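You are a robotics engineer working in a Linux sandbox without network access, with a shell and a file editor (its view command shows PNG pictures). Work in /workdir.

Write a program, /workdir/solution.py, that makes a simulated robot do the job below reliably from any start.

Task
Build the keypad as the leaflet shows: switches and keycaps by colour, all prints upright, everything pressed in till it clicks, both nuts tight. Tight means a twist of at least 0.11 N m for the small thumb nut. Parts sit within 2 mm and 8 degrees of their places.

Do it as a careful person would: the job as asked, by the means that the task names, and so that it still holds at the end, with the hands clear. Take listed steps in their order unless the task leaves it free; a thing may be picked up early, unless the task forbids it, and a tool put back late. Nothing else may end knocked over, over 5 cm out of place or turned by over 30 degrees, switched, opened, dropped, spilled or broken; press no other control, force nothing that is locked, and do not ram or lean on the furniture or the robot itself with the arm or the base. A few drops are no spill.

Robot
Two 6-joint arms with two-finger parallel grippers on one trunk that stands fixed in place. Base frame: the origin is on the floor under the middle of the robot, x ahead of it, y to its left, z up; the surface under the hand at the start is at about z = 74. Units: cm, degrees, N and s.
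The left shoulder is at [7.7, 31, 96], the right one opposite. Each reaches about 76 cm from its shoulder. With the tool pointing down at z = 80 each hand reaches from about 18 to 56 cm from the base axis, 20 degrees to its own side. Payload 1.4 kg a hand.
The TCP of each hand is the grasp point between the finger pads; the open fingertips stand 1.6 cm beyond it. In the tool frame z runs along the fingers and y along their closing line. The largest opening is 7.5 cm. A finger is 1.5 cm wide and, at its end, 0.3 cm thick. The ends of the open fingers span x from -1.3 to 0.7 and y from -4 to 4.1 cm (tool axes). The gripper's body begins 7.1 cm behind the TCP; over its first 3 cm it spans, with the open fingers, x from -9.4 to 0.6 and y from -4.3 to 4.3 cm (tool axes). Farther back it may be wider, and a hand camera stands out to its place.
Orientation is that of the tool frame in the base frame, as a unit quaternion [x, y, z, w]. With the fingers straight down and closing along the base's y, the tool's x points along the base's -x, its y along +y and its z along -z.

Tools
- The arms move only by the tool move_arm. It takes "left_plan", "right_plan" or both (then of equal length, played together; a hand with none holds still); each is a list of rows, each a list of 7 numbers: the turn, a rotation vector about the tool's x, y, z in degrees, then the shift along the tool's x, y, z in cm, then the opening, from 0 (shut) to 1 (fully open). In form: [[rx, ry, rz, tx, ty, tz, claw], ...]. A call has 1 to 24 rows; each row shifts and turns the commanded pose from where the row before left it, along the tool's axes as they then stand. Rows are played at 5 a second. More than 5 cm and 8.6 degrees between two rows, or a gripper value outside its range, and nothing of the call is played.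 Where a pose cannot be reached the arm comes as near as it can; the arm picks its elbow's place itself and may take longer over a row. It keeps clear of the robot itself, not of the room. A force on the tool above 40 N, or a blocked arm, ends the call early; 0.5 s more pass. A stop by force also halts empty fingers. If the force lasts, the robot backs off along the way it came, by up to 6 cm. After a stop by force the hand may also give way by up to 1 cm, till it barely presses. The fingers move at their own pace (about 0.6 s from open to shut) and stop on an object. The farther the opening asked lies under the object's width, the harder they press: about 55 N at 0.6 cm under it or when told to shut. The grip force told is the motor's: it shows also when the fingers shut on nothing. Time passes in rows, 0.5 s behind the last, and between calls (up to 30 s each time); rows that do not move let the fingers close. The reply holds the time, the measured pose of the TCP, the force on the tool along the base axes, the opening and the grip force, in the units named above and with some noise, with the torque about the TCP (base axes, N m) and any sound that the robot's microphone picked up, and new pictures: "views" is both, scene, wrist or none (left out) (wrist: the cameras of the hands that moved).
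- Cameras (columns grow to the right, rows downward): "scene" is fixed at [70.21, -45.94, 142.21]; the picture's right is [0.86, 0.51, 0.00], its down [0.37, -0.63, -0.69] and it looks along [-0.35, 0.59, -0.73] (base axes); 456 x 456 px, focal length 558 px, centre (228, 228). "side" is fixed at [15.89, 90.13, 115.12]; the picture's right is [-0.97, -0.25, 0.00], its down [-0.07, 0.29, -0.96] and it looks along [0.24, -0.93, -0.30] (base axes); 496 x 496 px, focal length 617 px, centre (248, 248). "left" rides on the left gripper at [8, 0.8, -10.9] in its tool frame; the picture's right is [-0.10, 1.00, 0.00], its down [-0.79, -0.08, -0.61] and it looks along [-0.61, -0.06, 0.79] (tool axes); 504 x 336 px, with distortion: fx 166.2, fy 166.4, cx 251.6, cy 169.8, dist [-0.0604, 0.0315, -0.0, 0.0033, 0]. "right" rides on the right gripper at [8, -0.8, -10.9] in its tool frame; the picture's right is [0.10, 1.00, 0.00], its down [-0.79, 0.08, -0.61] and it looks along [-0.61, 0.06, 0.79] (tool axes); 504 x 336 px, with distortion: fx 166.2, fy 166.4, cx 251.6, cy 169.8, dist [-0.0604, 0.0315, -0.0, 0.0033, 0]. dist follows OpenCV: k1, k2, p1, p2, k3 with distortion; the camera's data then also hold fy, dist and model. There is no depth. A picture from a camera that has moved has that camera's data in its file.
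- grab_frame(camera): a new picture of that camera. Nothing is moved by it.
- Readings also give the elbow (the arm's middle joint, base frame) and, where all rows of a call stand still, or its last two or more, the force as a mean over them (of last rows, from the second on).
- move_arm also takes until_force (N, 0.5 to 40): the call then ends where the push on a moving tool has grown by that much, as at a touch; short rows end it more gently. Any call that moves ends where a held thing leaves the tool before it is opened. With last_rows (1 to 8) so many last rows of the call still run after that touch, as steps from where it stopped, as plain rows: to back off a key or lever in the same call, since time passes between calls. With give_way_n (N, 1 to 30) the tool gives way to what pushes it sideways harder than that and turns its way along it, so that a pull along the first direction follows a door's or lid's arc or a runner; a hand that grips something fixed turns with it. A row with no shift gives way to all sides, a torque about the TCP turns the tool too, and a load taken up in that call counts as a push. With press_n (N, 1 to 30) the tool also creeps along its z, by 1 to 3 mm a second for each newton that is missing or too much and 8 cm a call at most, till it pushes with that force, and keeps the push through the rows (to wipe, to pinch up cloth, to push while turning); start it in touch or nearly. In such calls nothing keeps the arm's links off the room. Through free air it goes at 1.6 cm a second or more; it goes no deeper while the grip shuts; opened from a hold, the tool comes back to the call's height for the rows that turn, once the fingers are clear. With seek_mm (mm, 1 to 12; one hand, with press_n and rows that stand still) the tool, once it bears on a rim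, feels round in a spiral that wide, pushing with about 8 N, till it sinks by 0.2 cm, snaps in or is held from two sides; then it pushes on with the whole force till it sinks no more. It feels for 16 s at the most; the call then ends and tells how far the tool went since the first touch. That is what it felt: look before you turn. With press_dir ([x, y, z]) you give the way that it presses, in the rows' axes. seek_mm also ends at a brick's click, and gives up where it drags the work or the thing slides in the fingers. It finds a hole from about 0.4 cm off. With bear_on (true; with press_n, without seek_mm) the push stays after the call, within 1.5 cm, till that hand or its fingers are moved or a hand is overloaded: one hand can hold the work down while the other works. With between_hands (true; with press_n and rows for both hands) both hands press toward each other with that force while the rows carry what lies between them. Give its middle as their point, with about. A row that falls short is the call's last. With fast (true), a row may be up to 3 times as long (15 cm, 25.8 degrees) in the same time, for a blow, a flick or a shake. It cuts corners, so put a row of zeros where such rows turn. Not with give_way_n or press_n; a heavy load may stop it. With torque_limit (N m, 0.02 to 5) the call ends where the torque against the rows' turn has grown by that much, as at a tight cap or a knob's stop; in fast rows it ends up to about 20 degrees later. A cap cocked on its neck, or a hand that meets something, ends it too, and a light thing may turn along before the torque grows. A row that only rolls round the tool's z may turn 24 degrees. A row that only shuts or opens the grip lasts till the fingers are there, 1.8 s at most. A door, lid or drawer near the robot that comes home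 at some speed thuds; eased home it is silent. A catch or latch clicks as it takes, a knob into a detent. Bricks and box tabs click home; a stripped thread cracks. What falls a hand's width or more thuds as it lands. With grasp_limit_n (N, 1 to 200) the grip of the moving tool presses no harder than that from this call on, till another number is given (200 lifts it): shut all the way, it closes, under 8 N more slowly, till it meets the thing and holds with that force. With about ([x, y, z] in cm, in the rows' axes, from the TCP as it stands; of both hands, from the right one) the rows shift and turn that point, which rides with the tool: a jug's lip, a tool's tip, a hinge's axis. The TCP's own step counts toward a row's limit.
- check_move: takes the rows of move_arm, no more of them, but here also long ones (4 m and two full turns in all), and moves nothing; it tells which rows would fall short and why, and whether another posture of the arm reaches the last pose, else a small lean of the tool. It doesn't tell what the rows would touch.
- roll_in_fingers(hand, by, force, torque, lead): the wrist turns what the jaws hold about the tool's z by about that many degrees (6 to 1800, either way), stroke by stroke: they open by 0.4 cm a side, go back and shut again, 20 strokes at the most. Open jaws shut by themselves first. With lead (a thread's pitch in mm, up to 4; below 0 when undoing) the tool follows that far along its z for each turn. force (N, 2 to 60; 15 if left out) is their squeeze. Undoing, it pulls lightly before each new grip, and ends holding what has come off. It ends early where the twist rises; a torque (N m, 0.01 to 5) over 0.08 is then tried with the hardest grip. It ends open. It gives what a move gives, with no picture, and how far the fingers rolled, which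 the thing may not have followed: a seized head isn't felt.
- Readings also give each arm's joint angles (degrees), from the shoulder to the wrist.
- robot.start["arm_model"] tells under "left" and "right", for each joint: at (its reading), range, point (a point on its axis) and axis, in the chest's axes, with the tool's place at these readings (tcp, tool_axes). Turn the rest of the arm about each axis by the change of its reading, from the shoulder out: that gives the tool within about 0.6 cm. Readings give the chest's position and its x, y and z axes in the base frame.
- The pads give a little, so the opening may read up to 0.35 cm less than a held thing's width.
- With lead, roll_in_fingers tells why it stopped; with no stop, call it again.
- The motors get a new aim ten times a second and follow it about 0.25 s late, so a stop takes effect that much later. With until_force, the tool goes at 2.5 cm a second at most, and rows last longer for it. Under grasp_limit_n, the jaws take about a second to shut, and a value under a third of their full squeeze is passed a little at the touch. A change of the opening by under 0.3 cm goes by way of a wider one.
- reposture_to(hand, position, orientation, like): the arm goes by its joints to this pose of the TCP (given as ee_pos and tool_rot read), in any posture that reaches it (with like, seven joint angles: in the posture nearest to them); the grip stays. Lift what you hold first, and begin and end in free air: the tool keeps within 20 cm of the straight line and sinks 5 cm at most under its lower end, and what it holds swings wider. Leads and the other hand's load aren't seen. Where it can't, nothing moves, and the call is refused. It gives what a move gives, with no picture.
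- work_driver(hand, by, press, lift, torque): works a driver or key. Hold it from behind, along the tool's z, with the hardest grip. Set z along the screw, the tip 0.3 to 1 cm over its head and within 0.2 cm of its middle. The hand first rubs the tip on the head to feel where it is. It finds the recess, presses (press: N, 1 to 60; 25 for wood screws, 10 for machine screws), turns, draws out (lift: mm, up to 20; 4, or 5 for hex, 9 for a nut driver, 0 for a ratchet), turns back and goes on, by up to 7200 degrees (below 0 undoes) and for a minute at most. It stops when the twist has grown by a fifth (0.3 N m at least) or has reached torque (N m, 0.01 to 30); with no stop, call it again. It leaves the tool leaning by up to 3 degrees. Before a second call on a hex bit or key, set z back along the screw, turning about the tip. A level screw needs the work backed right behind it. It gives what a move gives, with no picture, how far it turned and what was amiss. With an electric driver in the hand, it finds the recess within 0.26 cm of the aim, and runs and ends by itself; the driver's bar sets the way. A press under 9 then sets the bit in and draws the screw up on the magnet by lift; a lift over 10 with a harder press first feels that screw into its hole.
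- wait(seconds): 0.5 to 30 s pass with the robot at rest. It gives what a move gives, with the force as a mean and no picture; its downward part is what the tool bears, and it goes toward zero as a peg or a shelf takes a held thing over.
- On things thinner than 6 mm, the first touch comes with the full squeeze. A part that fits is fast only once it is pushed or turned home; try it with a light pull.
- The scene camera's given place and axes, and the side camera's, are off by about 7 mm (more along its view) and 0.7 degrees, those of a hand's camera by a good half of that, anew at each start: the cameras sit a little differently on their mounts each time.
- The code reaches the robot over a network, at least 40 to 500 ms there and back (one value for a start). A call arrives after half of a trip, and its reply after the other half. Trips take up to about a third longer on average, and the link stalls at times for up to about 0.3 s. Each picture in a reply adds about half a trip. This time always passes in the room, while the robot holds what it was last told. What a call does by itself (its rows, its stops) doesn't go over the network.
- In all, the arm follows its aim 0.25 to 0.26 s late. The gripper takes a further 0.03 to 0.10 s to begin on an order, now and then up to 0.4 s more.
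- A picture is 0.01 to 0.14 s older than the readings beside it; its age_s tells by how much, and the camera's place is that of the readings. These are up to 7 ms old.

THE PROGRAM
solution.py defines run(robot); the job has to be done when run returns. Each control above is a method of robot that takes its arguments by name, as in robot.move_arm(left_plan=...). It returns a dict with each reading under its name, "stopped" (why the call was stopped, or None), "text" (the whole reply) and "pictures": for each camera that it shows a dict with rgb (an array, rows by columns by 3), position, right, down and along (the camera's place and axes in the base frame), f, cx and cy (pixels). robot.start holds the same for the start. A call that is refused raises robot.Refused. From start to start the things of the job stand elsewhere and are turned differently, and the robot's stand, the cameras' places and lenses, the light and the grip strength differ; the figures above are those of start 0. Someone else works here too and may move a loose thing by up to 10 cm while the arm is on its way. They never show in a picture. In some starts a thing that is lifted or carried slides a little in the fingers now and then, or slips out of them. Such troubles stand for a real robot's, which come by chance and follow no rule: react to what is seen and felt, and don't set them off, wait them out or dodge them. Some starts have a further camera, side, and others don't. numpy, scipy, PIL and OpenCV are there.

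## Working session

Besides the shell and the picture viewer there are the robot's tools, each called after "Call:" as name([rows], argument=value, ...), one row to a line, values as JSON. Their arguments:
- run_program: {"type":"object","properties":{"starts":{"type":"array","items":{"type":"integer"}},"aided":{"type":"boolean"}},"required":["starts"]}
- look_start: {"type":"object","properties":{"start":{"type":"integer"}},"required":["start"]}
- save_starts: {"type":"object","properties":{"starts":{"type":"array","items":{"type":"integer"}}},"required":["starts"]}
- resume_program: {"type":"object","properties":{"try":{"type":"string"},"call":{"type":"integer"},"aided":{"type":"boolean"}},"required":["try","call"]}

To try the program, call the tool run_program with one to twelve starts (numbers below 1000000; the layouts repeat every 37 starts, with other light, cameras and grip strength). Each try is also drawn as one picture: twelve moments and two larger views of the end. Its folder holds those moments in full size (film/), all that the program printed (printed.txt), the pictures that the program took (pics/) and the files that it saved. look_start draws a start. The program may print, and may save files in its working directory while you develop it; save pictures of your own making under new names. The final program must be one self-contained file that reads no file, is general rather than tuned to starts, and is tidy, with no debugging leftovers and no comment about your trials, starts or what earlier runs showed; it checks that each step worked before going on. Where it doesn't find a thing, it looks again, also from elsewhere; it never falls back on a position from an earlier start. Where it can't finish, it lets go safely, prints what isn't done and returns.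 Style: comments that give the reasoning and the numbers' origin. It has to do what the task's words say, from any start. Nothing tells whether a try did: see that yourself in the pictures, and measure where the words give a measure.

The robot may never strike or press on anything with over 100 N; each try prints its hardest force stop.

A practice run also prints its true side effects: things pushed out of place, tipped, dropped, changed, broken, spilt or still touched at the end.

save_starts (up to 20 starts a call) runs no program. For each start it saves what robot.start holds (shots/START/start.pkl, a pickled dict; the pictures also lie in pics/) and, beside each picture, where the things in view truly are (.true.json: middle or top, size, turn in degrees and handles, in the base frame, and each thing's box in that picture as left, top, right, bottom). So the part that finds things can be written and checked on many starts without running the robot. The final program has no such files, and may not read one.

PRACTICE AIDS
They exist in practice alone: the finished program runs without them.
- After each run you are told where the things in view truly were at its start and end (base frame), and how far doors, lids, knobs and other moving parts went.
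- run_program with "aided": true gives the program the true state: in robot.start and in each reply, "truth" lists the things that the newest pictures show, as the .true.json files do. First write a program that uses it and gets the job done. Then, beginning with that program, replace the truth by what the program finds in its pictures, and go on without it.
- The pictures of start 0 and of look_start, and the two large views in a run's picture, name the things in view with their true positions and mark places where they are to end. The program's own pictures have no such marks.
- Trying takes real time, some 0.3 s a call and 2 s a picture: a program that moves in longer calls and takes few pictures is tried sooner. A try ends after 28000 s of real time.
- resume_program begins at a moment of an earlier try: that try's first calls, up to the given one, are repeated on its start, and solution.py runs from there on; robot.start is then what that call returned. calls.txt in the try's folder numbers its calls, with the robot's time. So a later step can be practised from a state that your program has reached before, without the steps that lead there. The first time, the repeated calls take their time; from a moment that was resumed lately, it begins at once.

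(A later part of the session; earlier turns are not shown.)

```bash
cd /workdir; cat src/a_geom.py src/e_arm.py src/g_plan.py
```

```text
import copy
import re
from collections import namedtuple
from contextlib import suppress
from itertools import groupby, product

import cv2
import numpy as np
from scipy import fft, ndimage
from scipy.linalg import block_diag
from scipy.spatial.transform import Rotation

TABLE = 74.0            # height of the table top, from the task
UP = np.array([0.0, 0.0, 1.0])


class Trouble(Exception):
    """A step did not work out."""


class NotFound(Exception):
    """A part is nowhere on the table."""


# ---------------------------------------------------------------- poses

def turn(vector):
    """Rotation matrix of a rotation vector (radians)."""
    return cv2.Rodrigues(np.asarray(vector, float))[0]


def turn_vector(R):
    return Rotation.from_matrix(R).as_rotvec()


def about_x(degrees):
    return turn([np.radians(degrees), 0, 0])


def about_y(degrees):
    return turn([0, np.radians(degrees), 0])


def about_z(degrees):
    return turn([0, 0, np.radians(degrees)])


def wrap(degrees, period=360.0):
    return (degrees + period / 2) % period - period / 2


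def norm(v):
    return float(np.linalg.norm(v))


def unit(v):
    return v / np.linalg.norm(v, axis=-1, keepdims=True)


class Pose:
    """A rigid motion: `a * b` chains two, `a(points)` moves points."""

    def __init__(self, p=(0, 0, 0), R=np.eye(3)):
        self.p, self.R = np.array(p, float), np.array(R, float)

    def __mul__(self, other):
        return Pose(self(other.p), self.R @ other.R)

    def __call__(self, points):
        return np.asarray(points, float) @ self.R.T + self.p

    def inv(self):
        return Pose(-self.p @ self.R, self.R.T)

    def moved(self, shift):
        return Pose(self.p + shift, self.R)

    def raised(self, height):
        return self.moved(height * UP)

    def nudged(self, step):
        """Turned about its own origin by step[:3], then shifted by step[3:] (outer axes)."""
        return Pose(self.p + step[3:], turn(step[:3]) @ self.R)

    def minus(self, other):
        """The step that nudges `other` to this pose."""
        return np.r_[turn_vector(self.R @ other.R.T), self.p - other.p]

    @property
    def yaw(self):
        return float(np.degrees(np.arctan2(self.R[1, 0], self.R[0, 0])))

    @property
    def tilt(self):
        return float(np.degrees(np.arccos(np.clip(self.R[2, 2], -1, 1))))


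def between(a, b, pace):
    """Poses on the straight way from a to b, at most `pace` cm apart, without a itself."""
    step = b.minus(a)
    n = max(1, int(np.ceil(norm(step[3:]) / pace)))
    return [a.nudged(step * (k + 1) / n) for k in range(n)]


def standing(x, y, yaw=0.0, z=TABLE):
    return Pose([x, y, z], about_z(yaw))


# ---------------------------------------------------------------- the arms

DOWN = np.diag([-1.0, 1.0, -1.0])       # fingers straight down, closing along y
FULL_OPENING = 7.5
# Where the hand cameras ride on the tool by design (place in cm, turn in degrees).
MOUNTS = {'left': ((8.01, 0.775, -10.835), (-28.47, -31.36, 91.76)),
          'right': ((8.01, -0.777, -10.84), (-30.59, -27.71, 81.10))}
MOUNT_SPREAD = np.r_[np.full(3, 0.005), np.full(3, 0.3)]
# The robot keeps a ball round each gripper and one round its camera (middle in tool axes, radius)
# off the front top edge (x, z) of its own body. Fitted to the answers of check_move.
BALLS = [((-4.3, 0, -5.8), 9.7), ((8.3, 0, -12.1), 4.9)]
BODY = np.array([13.9, 83.0])
# The body as the hand cameras see it: a slab that overhangs the table's near edge.
SLAB_FRONT = 17.3
SLAB = box(0, 0, 81.5, 85.2, 2 * SLAB_FRONT, 100, 'none')


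def body_room(read):
    return min(norm(np.maximum(read(middle)[::2] - BODY, 0)) - radius for middle, radius in BALLS)


class Ear:
    """Counts the catches by their sound: one snaps as it takes, and pops as it lets go again."""

    def __init__(self):
        self.snaps = self.pops = 0

    def note(self, reply):
        sounds = ' '.join(re.findall('heard:.*', reply['text']))
        self.snaps += sounds.count('snap')
        self.pops += sounds.count('pop')


class Chain:
    """The six joints of an arm, from the robot's own model."""

    JOINTS = [0, 1, 3, 4, 5, 6]         # the model's third joint is a dummy

    def __init__(self, model, chest):
        self.zero = np.array(model['at'])[self.JOINTS]
        self.low, self.high = np.array(model['range'])[self.JOINTS].T
        self.points = chest(np.array(model['point'])[self.JOINTS])
        self.axes = unit(np.array(model['axis'])[self.JOINTS]) @ chest.R.T
        self.tool = chest * Pose(model['tcp'], Rotation.from_matrix(np.array(model['tool_axes']).T).as_matrix())

    def forward(self, joints):
        """The tool's pose, and how it is nudged by one degree of each joint."""
        R, p, axes, points = np.eye(3), np.zeros(3), [], []
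        for axis, point, angle in zip(self.axes, self.points, np.radians(joints - self.zero)):
            axes.append(R @ axis)
            points.append(R @ point + p)
            R = R @ turn(axis * angle)
            p = points[-1] - R @ point
        tool = Pose(p, R) * self.tool
        return tool, np.radians(np.c_[axes, np.cross(axes, tool.p - points)].T)

    def inverse(self, pose, joints):
        """Joint angles for a pose, by damped least squares, and by how much they miss it (cm)."""
        weight = np.array([20, 20, 20, 1, 1, 1])
        for _ in range(30):
            tool, J = self.forward(joints)
            miss, J = pose.minus(tool) * weight, J * weight[:, None]
            if norm(miss) < 0.002:
                break
            step = np.linalg.solve(J.T @ J + 3e-4 * np.eye(6), J.T @ miss)
            joints = np.clip(joints + step * min(1, 25 / abs(step).max()), self.low, self.high)
        return joints, norm(miss)


class Arm:
    """One arm. Its methods speak of the tool's true pose; `errors` links that to the readings.

    errors: per joint an offset, a part that grows with the angle and a part that grows with
    the weight's lever (degrees); then a shift of the shoulder and a nudge of the camera."""

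    SPREAD = np.r_[np.full(6, 3.0), np.full(12, 1.0), np.full(3, 0.3)]
    STIFFNESS = np.array([80, 80, 80, 10, 10, 10.0])       # N m per radian, from the force readings
    MIDDLE = np.array([0, 35, 85, 55, 90, 0.0])      # a usual working posture

    def __init__(self, robot, name, ear):
        start = robot.start
        self.robot, self.name, self.side = robot, name, 1 if name == 'left' else -1
        self.chain = Chain(start['arm_model'][name], Pose(start['chest position'], np.array(start['chest axes']).T))
        self.shoulder = self.chain.points[0]
        self.design = Pose(MOUNTS[name][0], turn(np.radians(MOUNTS[name][1])))
        self.errors, self.ear = np.zeros(27), ear
        self.note(start)
        self.aim, self.claw, self.astray = self.read, min(1.0, self.opening / FULL_OPENING), True
        self.slip = np.zeros(6)         # what the errors left unexplained in the newest picture

    def note(self, reply):
        self.reply = reply
        self.read = Pose(reply[self.name + '_ee_pos'], Rotation.from_quat(reply[self.name + '_tool_rot']).as_matrix())
        self.joints = np.array(reply[self.name + '_joint angles'])[Chain.JOINTS]
        self.joints = self.chain.inverse(self.read, self.joints)[0]     # the pose is read more finely
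        self.opening = reply[self.name + '_grip_width']
        self.force = np.array(reply[self.name + '_wrist_force'])  #D
        self.ear.note(reply)

    @property
    def mount(self):
        return self.design.nudged(self.errors[21:])

    @property
    def tool(self):
        return self.corrected(self.read, self.joints)[0].nudged(self.slip)

    def corrected(self, read, joints):
        """The true pose for a reading, and how it is nudged by each of the errors but the camera's."""
        told, J = self.chain.forward(joints)
        parts = np.c_[np.eye(6), np.diag((joints - self.MIDDLE) / 60), np.diag(np.degrees(J[5]) / 30)]
        true, J = self.chain.forward(joints + parts @ self.errors[:18])
        return (true * told.inv() * read).moved(self.errors[18:21]), np.c_[J @ parts, np.eye(6)[:, 3:]]

    def bearing(self, point):
        return float(np.degrees(np.arctan2(*(point - self.shoulder)[1::-1])))

    def solve(self, pose):
        """The reading and the joint angles at which the tool truly has this pose (None: out of reach)."""
        bearing = self.bearing(pose.p)
        roll = wrap(np.degrees(np.arctan2(-pose.R[0, 1], pose.R[1, 1])) - bearing)
        joints = self.MIDDLE + self.side * np.array([-bearing, 0, 0, 0, 0, np.clip(roll, -110, 110)])
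        read = pose = pose.nudged(-self.slip)
        for _ in range(3):
            joints, miss = self.chain.inverse(read, joints)
            if miss > 3:
                break
            read = read * self.corrected(read, joints)[0].inv() * pose
        return (read, joints) if miss < 0.02 else (None, None)

    def leant(self, pose):
        """The pose with the fingers leaning away from the shoulder as far as it takes to reach it."""
        outward = about_z(self.bearing(pose.p))
        for lean in range(0, 65, 8):
            leaning = Pose(pose.p, outward @ about_y(-lean) @ outward.T @ pose.R)
            if self.solve(leaning)[0]:
                return leaning
        return pose

    def rows_through(self, poses, scale=1.0):
        """Rows from the commanded pose through some others, and where they end. The robot rounds
        rows to hundredths, so each row also makes up for the rounding of the one before."""
        aim, rows = self.aim, []
        for pose in poses:
            start, step = aim, pose.minus(aim)
            n = int(max(1, np.ceil(max(norm(step[3:]) / 4.9, np.degrees(norm(step[:3])) / 8.4) / scale)))
            for k in range(1, n + 1):
                d = aim.inv() * start.nudged(step * k / n)
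                row = np.round([*np.degrees(turn_vector(d.R)), *d.p, self.claw], 2)
                aim = aim * Pose(row[3:6], turn(np.radians(row[:3])))
                rows.append(row.tolist())
        return rows, aim

    def follow(self, poses, rest=0, **options):
        """Command a row of poses (as they are to be read), then stand still for some rows.
        Tells whether all was played; if not, the robot has set the commanded pose anew."""
        rows, self.aim = self.rows_through(poses, 3 if options.get('fast') else 1)
        rows += [[0] * 6 + [self.claw]] * rest
        for k in range(0, len(rows), 24):
            self.note(self.robot.move_arm(**{self.name + '_plan': rows[k:k + 24]}, views='none', **options))
            if self.reply['stopped'] or 'out of reach' in self.reply['text']:
                self.aim, self.astray = self.read, True
                return False
        return True

    def play(self, path, rest=0, **options):
        """Command a row of joint angles."""
        return self.follow([self.chain.forward(joints)[0] for joints in path], rest, **options)

    @property
    def command(self):
        return self.chain.inverse(self.aim, self.joints)[0]

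    def glide(self, joints, rows, rest=0, **options):
        return self.play(np.linspace(self.command, joints, rows + 1)[1:], rest, **options)

    def lead(self, joints, force):
        """How far the command has to lead each joint for the tool to push straight down with a force."""
        return np.degrees(-force * np.degrees(self.chain.forward(joints)[1][5]) / 100 / self.STIFFNESS)

    def reach(self, pose):
        """The joint angles for a true pose."""
        joints = self.solve(pose)[1]
        if joints is None:
            raise Trouble(f'the {self.name} hand cannot reach {pose.p.round(1)}')
        return joints

    def allows(self, *poses):
        """Would the robot let the arm go through these poses? It keeps clear of its own body."""
        stations = [self.command, *map(self.reach, poses)]
        path = [joints for a, b in zip(stations, stations[1:]) for joints in np.linspace(a, b, 5)[1:]]
        rows = self.rows_through([self.chain.forward(joints)[0] for joints in path], 20)[0]
        reply = self.robot.check_move(**{self.name + '_plan': rows})
        self.ear.note(reply)
        return 'fall short' not in reply['text']

    def rebase(self):
        """Rows are steps from the commanded pose, which no reading tells. A move by the joints sets it."""
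        if self.astray:
            self.note(self.robot.reposture_to(hand=self.name, position=self.aim.p.tolist(),
                                              orientation=Rotation.from_matrix(self.aim.R).as_quat().tolist(),
                                              like=self.reply[self.name + '_joint angles']))
            self.astray = False

    def move(self, pose, pace=4.5):
        """Go straight to a near pose, `pace` cm a row at most."""
        return self.follow(between(self.aim, self.chain.forward(self.reach(pose))[0], pace))

    def shift(self, step, pace=4.5):
        """Nudge the commanded pose by a shift, or by a turn and a shift (room axes)."""
        return self.follow(between(self.aim, self.aim.nudged(np.r_[np.zeros(6 - len(step)), step]), pace))

    def press(self, height, force):
        """Go straight down to a height, and push with a force if something holds the tool there."""
        joints = self.reach(Pose([*self.tool.p[:2], height], self.tool.R))
        self.glide(joints + self.lead(joints, force), 3, 1)

    def correction(self, miss):
        """The joints' turns that take out a sideways miss. The elbow and the shoulder, which have the most
        friction, are left alone; the shoulder makes up the height as it comes down."""
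        weight, turns = np.array([4, 4, 8, 1, 1, 1]), np.zeros(6)
        J = self.chain.forward(self.joints)[1][:, [0, 1, 3, 4, 5]] * weight[:, None]
        turns[[0, 3, 4, 5]] = np.linalg.lstsq(J, miss * weight, rcond=None)[0][[0, 2, 3, 4]]
        return turns

    def ease(self):
        """Take most of the push off, lest the hand spring aside. A little stays: a catch holds little pull."""
        self.glide(self.joints + self.lead(self.joints, 1.5), 3)

    def rise(self, height):
        """Go straight up from where the tool is. The shoulder's friction is taken up first, as the other
        joints would run ahead of it and draw the fingers inward by 0.4 cm."""
        start, slack = self.tool, -0.9 * np.eye(6)[1]
        self.play([self.reach(self.leant(start.raised(z))) + slack for z in np.linspace(0, height, 4)])

    def grip(self, opening, **options):
        self.claw = min(1.0, opening / FULL_OPENING)
        self.follow([], 2, **options)

    def shoot(self):
        self.note(self.robot.move_arm(**{self.name + '_plan': [[0] * 6 + [self.claw]]}, views='wrist'))
        return Shot(self.reply['pictures'][self.name], self)

    def find_mount(self, shots):
        """Fit the open fingers' outline: that tells how the camera truly sits on the tool.
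        In the mean of several pictures the fingers stay sharp and the background evens out."""
        shot = copy.copy(shots[0])
        shot.rgb = np.mean([s.rgb for s in shots], 0)
        ends = np.array([(a, b) for side in (-1, 1) for outline in [finger(FINGER, shot.opening, side)[::-side]]
                         for a, b in zip(outline, outline[1:])])
        edges = np.array([s[:6] for a, b in ends for s in edge_samples(a, b, UP, UP, False)])[::2]
        nudge, prior = np.zeros(6), np.diag(MOUNT_SPREAD ** -2)
        for reach in (10, 7, 5, 4, 3, 2, 2, 1.5, 1.5):
            def seen(step, points=edges[:, :3]):
                return shot.pixels(self.design.nudged(nudge + step).inv()(points))
            pixels = seen(0)
            normals = unit((seen(0, edges[:, :3] + 0.01 * edges[:, 3:]) - pixels)[:, ::-1] * [1, -1])
            offset, strength = shot.edges_near(pixels, normals, reach, rising=True)
            J = np.stack([np.sum((seen(1e-4 * e) - pixels) * normals, 1) * 1e4 for e in np.eye(6)], 1)
            weight = (strength > 20) / (1 + (offset / (0.3 * reach)) ** 2) / Fit.EDGE_SD ** 2
            info = (J.T * weight) @ J + prior
            nudge = nudge + np.linalg.solve(info, (J.T * weight) @ offset - prior @ nudge)
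        self.errors[21:], self.mount_covariance = nudge, np.linalg.inv(info)
        return float(np.mean((strength > 20) & (abs(offset) < 0.6)))


# ---------------------------------------------------------------- choosing a grasp

# Where the jaws take a part. x, y, tips: the place of the fingertips in its frame, high enough to clear
# the plate. length, width: what the jaws span along its x and y. step: degrees between the ways
# they may close on it. side: how far they are tipped about its x.
Handle = namedtuple('Handle', 'tips length width step x y side', defaults=(0, 0, 0))
# symmetry: the least turn that makes no difference. rim, seat: the height of its foot above the table
# when it just misses its place, and when it is in. play: by how much it may be off and still go in.
Spec = namedtuple('Spec', 'handle symmetry rim seat play')
SPECS = {'board': Spec(Handle(-0.17, 16.8, 5.6, 180), 360, 3.25, 1.77, 0.10),
         'plate': Spec(Handle(0.0, 16.8, 5.6, 180), 360, 3.25, 2.0, 0.10),
         'nut': Spec(Handle(0.25, 1.6, 1.6, 30), 30, 3.32, 2.9, 0.06),
         'display': Spec(Handle(0.75, 3.9, 1.85, 90), 360, 2.42, 1.97, 0.07),
         'controller': Spec(Handle(0.75, 3.4, 1.75, 90), 360, 2.42, 1.97, 0.06),
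         'switch': Spec(Handle(0.6, 1.55, 1.55, 90), 90, 2.42, 1.97, 0.09),
         'cap': Spec(Handle(0.2, 1.8, 1.8, 90), 360, 3.29, 3.1, 0.08),       # its key gives way under a tap
         'knob': Spec(Handle(0.6, 1.95, 1.95, 30), 30, 3.93, 2.9, 0.10)}
LEANS = (0, 8, -8, 16, -16, 24, -24, 32, -32, 39)       # at more than that the hand meets the table
HOVER = 2.5             # the hand looks from so far above a grasp
SPARE = 1.4             # and opens so much wider than the part


def handles(kind):
    """A small part is held by its middle, a long one also off it. Where that is out of reach, the board
    can be lifted by a shaft and the plate with the jaws tipped, which is good for carrying only."""
    middle = SPECS[kind].handle
    if kind == 'board':
        return [middle._replace(x=x) for x in (0, -4, 4)] + [Handle(0.85, 0.6, 0.6, 30, x, y) for x, y in SHAFTS]
    if kind == 'plate':
        return [middle._replace(x=x, side=side) for x in (0, -4, 4) for side in (0, -8, 8, -16, 16)]
    return [middle]


def hand_points(opening):
    """Points on the fingers, the gripper's body (from the task) and the camera, in tool axes."""
    outline = np.vstack([np.linspace(a, b, 4, endpoint=False) for a, b in zip(FINGER, FINGER[1:])])
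    outline = np.vstack([outline, outline[outline[:, 0] < 0] + [0, 0.25, 0], outline * [1, 0, 1]])
    body = [(x, y, -7.1) for x in np.linspace(-9.4, 0.6, 8) for y in np.linspace(-4.3, 4.3, 7)]
    camera = [(x, y, -9.0) for x in (4, 6, 8, 10) for y in (-2.5, 0, 2.5)]
    return np.vstack([finger(outline, opening, -1), finger(outline, opening, 1), body, camera])


def gap(points, shape):
    """The least distance from the points to a shape's bodies (a lower bound; below 0 inside)."""
    return min(((points @ normals.T - offsets).max(1).min() for normals, offsets, _ in shape.bodies), default=9.0)


class Grasp:
    """A way to hold a part by a handle: the jaws are turned by `heading` about the part's upright,
    and lean by `lean` about their closing line. `tool` is their pose in the part's frame."""

    def __init__(self, arm, handle, heading, lean):
        self.arm, self.handle, self.heading, self.lean = arm, handle, heading, lean
        self.key, self.rough = (arm, handle, lean, heading), bool(handle.y or handle.side)
        self.width = handle.width if heading % 180 == 0 else handle.length
        self.opening = min(FULL_OPENING, self.width + SPARE)
        R = about_x(handle.side) @ about_z(heading) @ about_y(-lean) @ DOWN
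        # The tip's middle is at tool x = 0.15; a lean brings one of its corners, 0.55 off, down.
        # With the jaws tipped, the higher finger still has to reach the part's foot.
        height = handle.tips + abs(np.sin(np.radians([lean, handle.side]))) @ [0.55, -self.width / 2]
        self.tool = Pose([handle.x, handle.y, height] - R @ [0.15, 0, TIP], R)

    def shortfall(self, pose):
        """By how much the table keeps the fingers off their place, with the part at a pose."""
        return max(0, TABLE - (pose * self.tool)(hand_points(self.width))[:, 2].min())

    def at(self, pose):
        return (pose * self.tool).raised(self.shortfall(pose))

    def blind(self, pose):
        """Does the robot's body hide the part from the hand's camera?"""
        tool = pose * self.tool
        return SLAB.hides(tool.p[None], tool.raised(HOVER)(self.arm.mount.p))[0]


class Planner:
    """Weighs the ways to carry one part to its place, by a cost in which 1 is a slight drawback."""

    def __init__(self, bench, thing):
        self.bench, self.terrain, self.thing = bench, bench.terrain, thing
        self.others = [other for other in bench.world.things if other is not thing]
        self.spec, self.long = SPECS[thing.kind], thing.kind in LONG_PARTS
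        self.verdicts, self.neighbours = {}, {}

    def around(self, pose):
        """The shape of the other things near a pose."""
        if pose not in self.neighbours:
            self.neighbours[pose] = joined(t.shape.hiding().at(t.pose) for t in self.others
                                           if norm(t.pose.p - pose.p) < 8 + 9 * self.long + 9 * (t.kind in LONG_PARTS))
        return self.neighbours[pose]

    def strain(self, grasp, pose, spare=SPARE):
        """How awkward a grasp is with the part at a pose and the jaws that much wider than it."""
        tool = grasp.at(pose)
        points = tool(hand_points(grasp.width + spare))
        bound, likely = self.terrain.depths(points[points[:, 2] > TABLE + 0.05])
        if likely.max() > 2:
            return np.inf
        read, joints = grasp.arm.solve(tool.raised(HOVER))
        if joints is None or abs(joints[5]) > 112 or joints[2] < 20:
            return np.inf
        body = body_room(read.raised(-HOVER))
        if body < -0.3:
            return np.inf
        # Each term: how far something falls below what is comfortable, in units of a slight drawback.
        lacks = [(60 - joints[2]) / 20, (abs(joints[5]) - 85) / 25, (1.0 - body) / 0.4, grasp.shortfall(pose) / 0.07,
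                 (0.15 - gap(points, self.around(pose))) / 0.1, (likely.max() - 1) / 0.4, (min(bound.max(), 5) - 1) / 2.5]
        return np.sum(np.maximum(lacks, 0) ** 2) + 25 * np.mean(bound > 0) + 3 * grasp.blind(pose)

    def allowed(self, grasp, pose):
        key = grasp, pose
        if key not in self.verdicts:
            tool = grasp.at(pose)
            self.verdicts[key] = grasp.arm.solve(tool)[0] and self.bench.allows(grasp.arm, tool.raised(HOVER), tool)
        return self.verdicts[key]

    def options(self, pose, placing):
        """(cost, grasp) of all that reaches the part at a pose, the cheapest first. A lean costs, above all
        in placing, as it flattens the camera's view and lets the wrist give way."""
        found = []
        for arm, handle, lean in product(self.bench.arms, handles(self.thing.kind), LEANS):
            for heading in range(0, 360, handle.step):
                grasp = Grasp(arm, handle, heading, lean)
                if norm((pose(grasp.tool.p) - arm.shoulder)[:2]) < 56 + lean / 3 and not (placing and grasp.rough):
                    cost = self.strain(grasp, pose, 0.6 if placing else SPARE) + abs(handle.x) / 5 + abs(handle.side) / 8 \
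                        + (1 if placing else 0.3) * ((lean / 20) ** 2 + abs(lean) / 40)
                    found.append((cost + 2 * self.thing.failures.count(grasp.key), grasp))
        return sorted((option for option in found if option[0] < np.inf), key=lambda option: option[0])

    def spots(self, *arms):
        """(cost, pose) of places to set the part down, handy for these arms. There is seldom room
        for a long part on the table, but it can lie across the keypad, above all the small ones."""
        places = self.terrain.points[::4, ::4, 0].reshape(-1, 3).astype(float)
        cost = sum(((np.hypot(*(places - arm.shoulder)[:, :2].T) - 38) / 6) ** 2 for arm in arms) \
            + (np.maximum(0, 32 - places[:, 0]) / 4) ** 2 + (np.maximum(0, abs(places[:, 1]) - 22) / 4) ** 2
        size = np.array([self.spec.handle.length, self.spec.handle.width, 0]) / 2
        outline = size * [(x, y, 0) for x in np.linspace(-1, 1, 13) for y in (-1, 0, 1)]
        found, free = [], self.terrain.free(self.others)
        for yaw in range(0, 360, 30):
            room = free[self.terrain.cells(places[:, None] + outline @ about_z(yaw).T)].min(1)
            total = cost + np.where(room > 0.5, (np.maximum(0, 2.6 - room) / 0.6) ** 2, np.inf)
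            found += [(0.2 * total[k], standing(*places[k, :2], yaw)) for k in np.argsort(total)[:2] if total[k] < np.inf]
        if self.long and self.bench.pad in self.others:
            for yaw in (70, 90, 110, 250, 270, 290):
                pose = self.bench.pad.pose * standing(0, 0, yaw, self.spec.seat - 0.1)
                found.append(((min(0, gap(pose.raised(0.2)(outline), self.around(pose))) / 0.1) ** 2, pose))
        return found

    def spot(self, grasp):
        """Where best to set the part down from a grasp."""
        spots = [(cost + self.strain(grasp, pose), pose) for cost, pose in self.spots(grasp.arm)]
        return next((pose for cost, pose in sorted(spots, key=lambda spot: spot[0])
                     if cost < np.inf and self.allowed(grasp, pose)), None)

    def detours(self, picks, places):
        """Plans in which the part is set down once and taken anew."""
        def best(options, spot):
            return sorted(((cost + self.strain(grasp, spot), grasp) for cost, grasp in options), key=lambda o: o[0])[:2]
        n = 40 if self.long else 5
        return [(cost + s + t, a, b, spot) for cost, spot in self.spots(picks[0][1].arm, places[0][1].arm)
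                for (s, a), (t, b) in product(best(picks[:n], spot), best(places[:n], spot))]

    def plan(self, target):
        """(grasp, pose, final): how to pick the part up, where to put it, and whether that is the target.
        The pose may differ from the target by a turn that the part's symmetry allows."""
        source = self.thing.upright
        picks, places = self.options(source, False), self.options(target, True)
        plans = [(s + t, a, b, None) for s, a in picks for t, b in places
                 if a.key[:3] == b.key[:3] and (a.heading - b.heading) % self.spec.symmetry == 0]
        extra = 5 if self.long else 2.5         # what a detour costs
        if picks and places and min([plan[0] for plan in plans] + [np.inf]) > picks[0][0] + places[0][0] + extra - 1:
            plans += [(cost + extra, *rest) for cost, *rest in self.detours(picks, places)]
        for cost, a, b, spot in sorted(plans, key=lambda plan: plan[0])[:60]:
            if cost < np.inf and self.allowed(a, source) and self.allowed(b, target) \
                    and (not spot or self.allowed(a, spot) and self.allowed(b, spot)):
                say('  plan', self.thing.name, 'cost', float(cost), a.arm.name, a.heading, a.lean, tuple(a.handle)[4:], 'direct' if not spot else ('via', ps(spot), b.arm.name, b.heading, b.lean, b.handle.x))  #D
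                return a, spot or target * Pose(R=about_z(b.heading - a.heading)), not spot
        raise Trouble(f'no hand can bring the {self.thing.name} to its place')
```

```bash
cd /workdir; cat src/h_bench.py src/fb_terrain.py src/c_parts.py
```

```text
# ---------------------------------------------------------------- moving about and looking

CRUISE = TABLE + 8.7    # with the TCP so high, a held part passes 2 cm over the finished keypad
# Where each hand first looks from: x, y toward its own side, z, roll and lean. The postures differ
# widely, so that the joints' errors can be told apart.
SURVEY = [(30, 26, 91, 0, 0), (44, 23, 90, 70, 0), (46, 12, 87, -80, 0), (41, 3, 87, 0, 0),
          (31, 5, 87, 75, 0), (36, 12, 86, -20, 24), (27, 15, 89, -60, 0)]


class Bench:
    """The two arms at the table, and what they know of it."""

    def __init__(self, robot):
        self.ear = Ear()
        self.arms = [Arm(robot, side, self.ear) for side in ('left', 'right')]
        self.terrain, self.world, self.busy = Terrain(), None, None
        self.pad = Thing('base', Pose(), 'black')       # it takes on the shape of all that is put on it
        self.wanted = [('board', 'green'), ('plate', 'white'), *SMALL_PARTS]    # the parts that lie about
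        self.clues, self.covered, self.decoys = [], [], []      # where things were lost, hidden or falsely found

    def travel(self, arm, goal, opening=None, load=np.zeros((0, 3))):
        """Go up, across and down to a pose. load: the corners of a held part, in tool axes.
        The way across goes by the joints, so it stays within reach."""
        if self.busy not in (None, arm):
            self.park(self.busy)
        self.busy = arm
        arm.rebase()
        if opening:
            arm.claw = opening / FULL_OPENING
        hand = np.vstack([hand_points(FULL_OPENING), load])

        def lift(pose):
            return max(0, min(max(CRUISE - pose.p[2], self.terrain.lift(pose(hand))), TABLE + 17 - pose.p[2]))
        first, last = (arm.reach(arm.leant(pose.raised(lift(pose)))) for pose in (arm.tool, goal))
        pace = np.array([10, 8, 10, 14, 14, 18]) * (0.55 if len(load) else 1)    # degrees a row; gently with a part
        path = np.linspace(first, last, 2 + int(np.max(abs(last - first) / pace)))
        for joints in path[1:-1]:
            told, J = arm.chain.forward(joints)
            joints[1] += lift(arm.corrected(told, joints)[0]) / J[5, 1]

        def out(pose):
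            """The robot keeps its hands off its body, but knows nothing of a long part in them."""
            return pose.moved([np.max(SLAB_FRONT + 2 - pose(load)[:, 0], initial=0), 0, 0])
        across, end = [out(arm.chain.forward(joints)[0]) for joints in path], arm.chain.forward(arm.reach(goal))[0]
        poses = [*between(arm.aim, out(arm.aim), 1), *between(out(arm.aim), across[0], 3.5), *across, across[-1],
                 *between(across[-1], out(end), 2.5), *between(out(end), end, 1)]
        if not arm.follow(poses, fast=True):
            raise Trouble(f'the {arm.name} arm was stopped on its way')

    def park(self, arm):
        self.busy = None
        self.travel(arm, Pose([24, 38 * arm.side, 94], DOWN), FULL_OPENING)
        self.busy = None

    def allows(self, arm, *poses):
        """Can an arm go through these poses, once the other is out of its way?"""
        if arm.allows(*poses):
            return True
        if self.busy in (None, arm):
            return False
        self.park(self.busy)
        return arm.allows(*poses)

    def survey(self):
        """Look over the table with both hands, calibrate them by that, and list what lies there."""
        for arm in self.arms:
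            self.park(arm)
        shots = []
        for arm in self.arms:
            for x, y, z, roll, lean in SURVEY:
                p = np.array([x, arm.side * y, z])
                R = about_z(arm.bearing(p)) @ about_y(-lean) @ about_z(arm.side * roll) @ DOWN
                with suppress(Trouble):
                    self.travel(arm, arm.leant(Pose(p, R)))
                shots.append(arm.shoot())
            own = shots[-len(SURVEY):]
            share = arm.find_mount(own)
            say('mount', arm.name, share)  #D
            arm.table_colour = table_colour(own)
            for shot in own:
                shot.locate()
                shot.mask_gripper()
        # The views of the middle go first, as they share the most spots.
        self.world = calibrate(self.arms, [shots[k + first] for first in (0, 7) for k in (3, 4, 5, 2, 1, 6, 0)])
        self.adopt(shots)
        self.update(shots)
        for thing in self.world.things:
            thing.sure &= thing.kind in LONG_PARTS or not self.terrain.crowded(thing.pose.p)

    def sight(self, shot, thing, reach, load):
        """The fit of a known thing in a picture, if it shows well there."""
        long = thing.kind in LONG_PARTS
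        seen = shot.pose.inv()(thing.pose.p)
        if norm(seen) > 2.8 * (shot.pose.p[2] - TABLE) or not (long or seen[2] > 3 and shot.clear(shot.pixels(seen), 0)):
            return None
        others = joined(t.shape.hiding().at(t.pose) for t in self.world.things if t is not thing
                        and norm(t.pose.p - thing.pose.p) < 5 + 9 * long + 9 * (t.kind in LONG_PARTS))
        fit = Fit([shot], thing.shape, thing.pose, np.minimum(thing.spread, [0.03, 0.03, 0.1, 0.4, 0.4, 0.2])
                  + [0.003, 0.003, 0, 0, 0, 0.05], reach, others + load + SLAB)
        if long: shot.long[thing.kind] = (round(fit.share, 2), fit.count)  #D
        return fit if fit.share > 0.45 and (fit.count > 40 if long else fit.in_view > 0.5) else None

    def update(self, shots, load=NOTHING):
        """Bring the map up to date with new pictures. Tells which things they show."""
        for shot in shots: shot.long = {}  #D
        for reach in (6, 2):
            fits = [(shot, thing, self.sight(shot, thing, reach, load)) for shot in shots for thing in self.world.things]
            fits = [(shot, thing, fit) for shot, thing, fit in fits if fit]
            self.world.adjust([Sighting(shot, thing, fit.pose, fit.info, fit.pull) for shot, thing, fit in fits],
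                              keep=reach == 2)
        for shot, thing, fit in fits:
            if fit.in_view > 0.9:
                vote(shot, thing, thing.turns())
        for shot in shots:
            self.terrain.carve(shot, self.world.things)
            keep(self, shot, fits)  #D
        return [thing for _, thing, _ in fits]

    def look(self, arm, thing=None, load=NOTHING):
        """Take a picture, above all of one thing. Returns it, and whether that thing is where it was."""
        shot = arm.shoot()
        for other in self.world.things:
            # Anything may have been nudged; the thing in question is to follow this picture alone.
            self.world.loosen(other, np.minimum(other.spread, [0.01, 0.01, 0.02, 0.15, 0.15, 0.05])
                              * (other.spread > 0.01) * (1 if other is thing else 0.1))
        shown = self.update([shot], load)
        arm.slip = shot.slip
        return shot, thing in shown

    def view(self, place, roll=0, height=CRUISE, thing=None):
        """Look at a place from above, with the nearer hand if it can."""
        for arm in sorted(self.arms, key=lambda arm: norm(place[:2] - arm.shoulder[:2])):
            outward = about_z(arm.bearing(np.r_[place[:2], 0]))
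            p = arm.shoulder + outward[:, 0] * np.clip(norm(place[:2] - arm.shoulder[:2]) - 4, 27, 54)
            pose = Pose([max(p[0], 28), p[1], height], outward @ about_z(roll) @ DOWN)
            with suppress(Trouble):
                pose = arm.leant(pose.raised(min(8, self.terrain.lift(pose(hand_points(FULL_OPENING))))))
                if self.allows(arm, pose):
                    self.travel(arm, pose, FULL_OPENING)
                    break
        return self.look(self.busy or self.arms[0], thing)

    def missing(self):
        missing = list(self.wanted)
        for thing in self.world.things:
            if thing is not self.pad:
                missing.remove((thing.kind, thing.colour))
        return missing

    def adopt(self, shots):
        """Add to the map what some new pictures show of the things that are missing."""
        long = [Thing(kind, Pose(), colour) for kind, colour in self.missing()[::-1] if kind in LONG_PARTS]
        for thing in long + [self.pad] * (self.pad not in self.world.things):
            pose = find_long(shots, thing, [t.pose for t in self.world.things if t.kind in LONG_PARTS
                                            and (t is not self.pad or len(shots) > 3)])
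            say('  adopt', thing.name, pose and ps(pose))  #D
            if pose:
                thing.pose = pose if thing is not self.pad else standing(*pose.p[:2], pose.yaw)
                thing.sure = True
                self.world.add(thing)
        small = [part for part in self.missing() if part[0] not in LONG_PARTS]
        for score, thing in find_small(shots, small, self.world.things) if small else ():
            decoy = any(name == thing.name and norm(p - thing.pose.p) < 1.5 for name, p in self.decoys)
            if score > (0.75 if decoy else 0.4) and (thing.kind, thing.colour) in self.missing():
                thing.sure = score > 0.8 and not (len(shots) < 3 and self.terrain.crowded(thing.pose.p))
                self.world.add(thing)
                if len(shots) < 14 or score < 0.8: say('  adopt', thing.name, ps(thing.pose), float(score))  #D
        if len(shots) == 14: say('  missing', self.missing())  #D

    def confirm(self, thing, shot, shown):
        """Is the thing what and where it was taken to be? If not, the map is put right by this picture."""
        if shown and thing.kind not in LONG_PARTS:
            score, found = identify([shot], thing.pose.p)
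            say('  identify', thing.name, '->', found and found.name, float(score), 'votes', thing.votes)  #D
            shown = score > 0.35 and (found.name == thing.name or score < 0.6)
        if not shown:
            say('  NOT THERE', thing.name, ps(thing.pose), shot.long)  #D
            self.world.drop(thing)
            self.clues.insert(0, thing.pose.p)
            self.decoys.append((thing.name, thing.pose.p))
            self.adopt([shot])
        thing.sure = shown or thing.sure and thing in self.world.things
        return thing in self.world.things and shown

    def search(self, place, turn=0):
        self.adopt([self.view(place, turn + roll, CRUISE + 3)[0] for roll in (-35, 35)])

    def find(self, kind, colour, near):
        """A thing of this kind, the nearest to a point. If none is known, look where things were last
        seen, then over the whole table, and once more from other sides."""
        grid = [np.array([self.terrain.edge + x, y * side]) for side, ys in ((1, (8, 26)), (-1, (26, 8)))
                for y in ys for x in (10, 28, 42)[::1 if y == 8 else -1]]
        for place, turn in [*product(self.clues[:2] + self.covered, [0]), *product(grid, [0]), *product(grid, [50]), (None, 0)]:
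            for _ in range(4):
                known = [t for t in self.world.things if t.kind == kind and (t is self.pad or t.colour == colour)]
                thing = min(known, key=lambda t: norm(t.pose.p - near) + 50 * (not t.sure), default=None)
                if thing and (thing.sure or self.confirm(thing, *self.view(thing.pose.p, thing=thing))):
                    return thing
            if place is not None:
                say('  search', kind, colour, place, turn)  #D
                self.search(place, turn)
        raise NotFound(f'the {colour} {kind} is nowhere to be seen')


# ---------------------------------------------------------------- room for the hands

class Terrain:
    """An upper bound on the height of all that stands on the table, known or not.
    A point is free when some picture shows the bare table, or a known thing, behind it."""

    STEP = 0.4
    LEVELS = TABLE + np.array([0, 0.7, 1.4, 2.2, 3, 4, 5.5, 7, 9, 11])
    TALL = TABLE + 25

    def __init__(self):
        x, y = (np.arange(a, a + n * CELL, self.STEP) for a, n in zip(CORNER, CELLS))
        self.points = np.stack(np.meshgrid(x, y, self.LEVELS, indexing='ij'), -1).astype(np.float32)
        self.votes = np.zeros(self.points.shape[:3], np.float32)
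        self.bound = self.likely = self.roof = np.full(self.votes.shape[:2], TABLE + 9)

    def carve(self, shot, things):
        """Let a picture vote. Shaded white passes for the table at times, so it takes a fifth of the
        votes to free a point. What lies behind a known thing gets no vote."""
        tint = tints(cv2.blur(shot.colours, (3, 3)))
        bare = (np.hypot(tint[..., 0], tint[..., 1]) < 0.05) & (abs(tint[..., 2] + 0.15) < 0.3)
        floor = np.where(bare, TABLE, self.TALL).astype(np.float32)     # per pixel: down to where its ray is free
        for corners in sorted((t.pose(c) for t in things for _, _, c in t.shape.bodies), key=lambda c: c[:, 2].max()):
            if shot.pose.inv()(corners)[:, 2].min() > 2:
                outline = cv2.convexHull(np.round(shot.project(corners)).astype(np.int32))
                cv2.fillConvexPoly(floor, outline, corners[:, 2].max())
                cv2.polylines(floor, [outline], True, corners[:, 2].max(), 3)
        floor = cv2.dilate(floor, np.ones((3, 3)))
        seen = (self.points - shot.pose.p.astype(np.float32)) @ shot.pose.R.astype(np.float32)
        near = (seen[..., 2] > 2) & (np.linalg.norm(seen, axis=3) < 2.6 * (shot.pose.p[2] - self.points[..., 2]))
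        u, v = np.clip(np.round(shot.pixels(seen[near])), 0, np.array(floor.shape[::-1]) - 1).astype(int).T
        vote = 4.0 * (floor[v, u] <= self.points[near][:, 2] + 0.01) - (floor[v, u] == self.TALL)
        self.votes[near] += vote * (shot.clearance[v, u] > 4)
        carved = np.where(self.votes > 0, self.LEVELS, self.TALL).min(2)
        # Short of the table's near edge there is only the robot, which keeps clear of itself.
        self.edge = self.points[np.argmax(np.mean(carved == TABLE, 1) > 0.2), 0, 0, 0]
        self.bound = np.where(self.points[..., 0, 0] < self.edge + 1.5, TABLE, carved)
        # Nothing is ever seen behind the leaflet, which leans back: a slope of 58 degrees stands for it.
        inward = self.STEP * ndimage.distance_transform_edt(self.bound > TABLE + 1.5)
        self.likely = np.minimum(self.bound, TABLE + 2 + 1.6 * inward)
        self.roof = ndimage.maximum_filter(np.maximum(self.likely, np.minimum(self.bound, TABLE + 11)), 13)

    def cells(self, points):
        cells = np.clip(np.round((points[..., :2] - CORNER) / self.STEP), 0, np.array(self.bound.shape) - 1)
        return tuple(np.moveaxis(cells.astype(int), -1, 0))

    def depths(self, points):
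        """How far each point lies under the bound, and under the likely height."""
        return self.bound[self.cells(points)] - points[:, 2], self.likely[self.cells(points)] - points[:, 2]

    def free(self, things):
        """How far each cell is from all that is not bare table."""
        taken = ((self.bound > TABLE) | (self.points[..., 0, 0] < self.edge + 2)).astype(np.uint8)
        for thing in things:
            rows, columns = self.cells(thing.pose(thing.shape.corners()))
            cv2.fillConvexPoly(taken, cv2.convexHull(np.c_[columns, rows].astype(np.int32)), 1)
        return self.STEP * ndimage.distance_transform_edt(taken == 0)

    def crowded(self, place):
        """Do tall things stand round a place? Then what looks like a part there may be a bit of them."""
        return np.mean(self.bound[self.cells(circle(*place, 2.4))] > TABLE + 3.5) > 0.3

    def lift(self, points):
        """How far these points of a hand have to rise to pass over everything, with a margin of 2.5 cm
        to the sides and 1.2 cm below. Nothing but the leaflets is taller than 11 cm."""
        return max(0, np.max(self.roof[self.cells(points)] + 1.2 - points[:, 2]))


# ---------------------------------------------------------------- the keypad and its parts
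# Sizes in cm, measured in close pictures. A part's frame is in the middle of its foot, with x along
# the row of keys (blue to white) and y toward the knobs, as it sits in the finished keypad.

LENGTH, WIDTH = 16.8, 5.6
KEY_COLOURS = ('blue', 'green', 'yellow', 'orange', 'red', 'white')     # left to right in the leaflet
KEYS = [(1.905 * (i - 2.5), -1.5) for i in range(6)]
STUDS = [(-7.4, -1.5), (7.4, -1.5)]
SHAFTS = [(-6.0, 1.5), (6.0, 1.5)]
WINDOWS = {'display': (-2.2, 1.5), 'controller': (2.3, 1.5)}


def joined(shapes):
    return sum(shapes, NOTHING)


def box(x, y, low, high, w, h, edges='outline'):
    return solid(rectangle(x, y, low, w, h), rectangle(x, y, high, w, h), edges=edges)


def post(x, y, low, high, r, n=20, edges='outline'):
    return solid(circle(x, y, low, r, n), circle(x, y, high, r, n), edges=edges)


def square(z, side):
    return rectangle(0, 0, z, side, side)


SHAPES = {
    'base': joined([box(0, 0, 0.17, 1.65, 17.72, 5.57),
                    *[box(x, 0, 1.65, 2.2, 0.34, 5.57) for x in (-8.72, 8.72)],
                    *[post(x, y, 1.85, 3.2, 0.18, 12) for x, y in STUDS]]),
    'board': joined([box(0, 0, 0, 0.14, LENGTH, WIDTH),
                     *[mark(circle(x, y, 0.14, 0.215, 8)) for x, y in STUDS + KEYS],
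                     *[box(x, y, 0.14, 0.68, 1.2, 1.2, 'top') + post(x, y, 0.68, 2.1, 0.3, 8, 'none') for x, y in SHAFTS]]),
    'plate': joined([box(0, 0, 0, 0.4, LENGTH, WIDTH, 'none'), mark(rectangle(0, 0, 0.4, LENGTH, WIDTH)),
                     *[mark(rectangle(x, y, 0.4, 1.4, 1.4)) for x, y in KEYS],
                     *[mark(rectangle(x, y, 0.4, 1.28, 1.28)) for x, y in SHAFTS],
                     *[mark(circle(x, y, 0.4, 0.21, 8)) for x, y in STUDS],
                     mark(rectangle(*WINDOWS['display'], 0.4, 3.0, 1.0)),
                     mark(rectangle(*WINDOWS['controller'], 0.4, 3.06, 1.79))]),
    'nut': post(0, 0, 0.1, 1.02, 0.79) + mark(circle(0, 0, 1.08, 0.22, 8)),
    'display': box(0, 0, 0, 0.6, 2.91, 0.87) + box(0, 0, 0.6, 1.22, 3.92, 1.83),
    'controller': box(0, 0, 0, 1.13, 3.0, 1.7) + box(0, 0, 1.13, 1.23, 3.35, 1.72)
    + box(1.33, 0, 1.23, 1.47, 0.66, 0.83, 'top'),
    'switch': joined([solid(square(0, 1.25), square(0.45, 1.38)), solid(square(0.45, 1.54), square(1.12, 1.33), edges='top'),
                      mark(square(1.12, 0.69)), box(0, 0, 1.12, 1.5, 0.4, 0.4, 'none')]),
    'cap': solid(square(0, 1.79), square(0.9, 1.55), square(1.07, 1.44)),
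    'knob': post(0, 0, 0, 1.33, 0.965) + mark(circle(0, 0, 1.48, 0.79)),
}
LONG_PARTS = ('base', 'board', 'plate')

# Colours as multiples of the table's.
PAINT = {'blue': (0.45, 0.61, 0.95), 'green': (0.52, 0.84, 0.53), 'yellow': (1.36, 1.09, 0.42),
         'orange': (1.29, 0.73, 0.41), 'red': (1.12, 0.47, 0.44), 'white': (1.44, 1.33, 1.25),
         'brass': (1.07, 0.83, 0.42), 'black': (0.26, 0.24, 0.25), 'navy': (0.33, 0.33, 0.38),
         'purple': (0.61, 0.39, 0.66), 'steel': (1.05, 0.98, 0.95)}


def mirrored(*half):
    """An outline that is symmetric about the x axis, from its upper half."""
    return np.array([*half, *[(x, -y) for x, y in half[::-1]]])


FORWARD = mirrored((-0.42, 0.31), (0.0, 0.02), (0.0, 0.31), (0.46, 0.0))
PRINTS = {'blue': (-FORWARD, 'white'),
          'green': (mirrored((-0.28, 0.39), (0.38, 0.0)), 'white'),
          'yellow': (FORWARD, 'black'),
          'orange': (mirrored((-0.35, 0.27), (0.02, 0.27), (0.02, 0.4), (0.45, 0.0))[:, ::-1], 'black'),
          'red': (mirrored((-0.38, 0.17), (-0.05, 0.17), (0.36, 0.44)), 'white'),
          'white': (mirrored((-0.42, 0.13), (0.0, 0.13), (0.0, 0.35), (0.42, 0.0))[:, ::-1], 'black')}


def face(kind, colour):
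    """A small part's top: its height, the half sizes of its inner part, and the patches on it."""
    if kind == 'cap':
        return 1.06, (0.56, 0.56), [PRINTS[colour]]
    if kind == 'switch':
        return 1.12, (0.56, 0.56), [(square(0, 0.69), 'black'), (square(0, 0.36), colour)]
    if kind == 'nut':
        return 1.07, (0.48, 0.48), [(circle(0, 0, 0, 0.22), 'black')]
    if kind == 'knob':
        return 1.47, (0.72, 0.72), [(circle(0, 0, 0, 1.1), 'steel'), (circle(0, 0, 0, 0.79), 'black')]
    if kind == 'display':
        return 1.22, (1.6, 0.68), [(rectangle(0, -0.47, 0, 3.0, 0.2), 'steel')]
    return 1.3, (1.56, 0.6), [(rectangle(0.2, 0, 0, 0.7, 0.7), 'black'), (rectangle(1.33, 0, 0, 0.66, 0.83), 'white')]


SMALL_PARTS = [('nut', 'brass'), ('nut', 'brass'), ('display', 'navy'), ('controller', 'purple'),
               *[(kind, colour) for kind in ('switch', 'cap') for colour in KEY_COLOURS],
               ('knob', 'black'), ('knob', 'black')]
```

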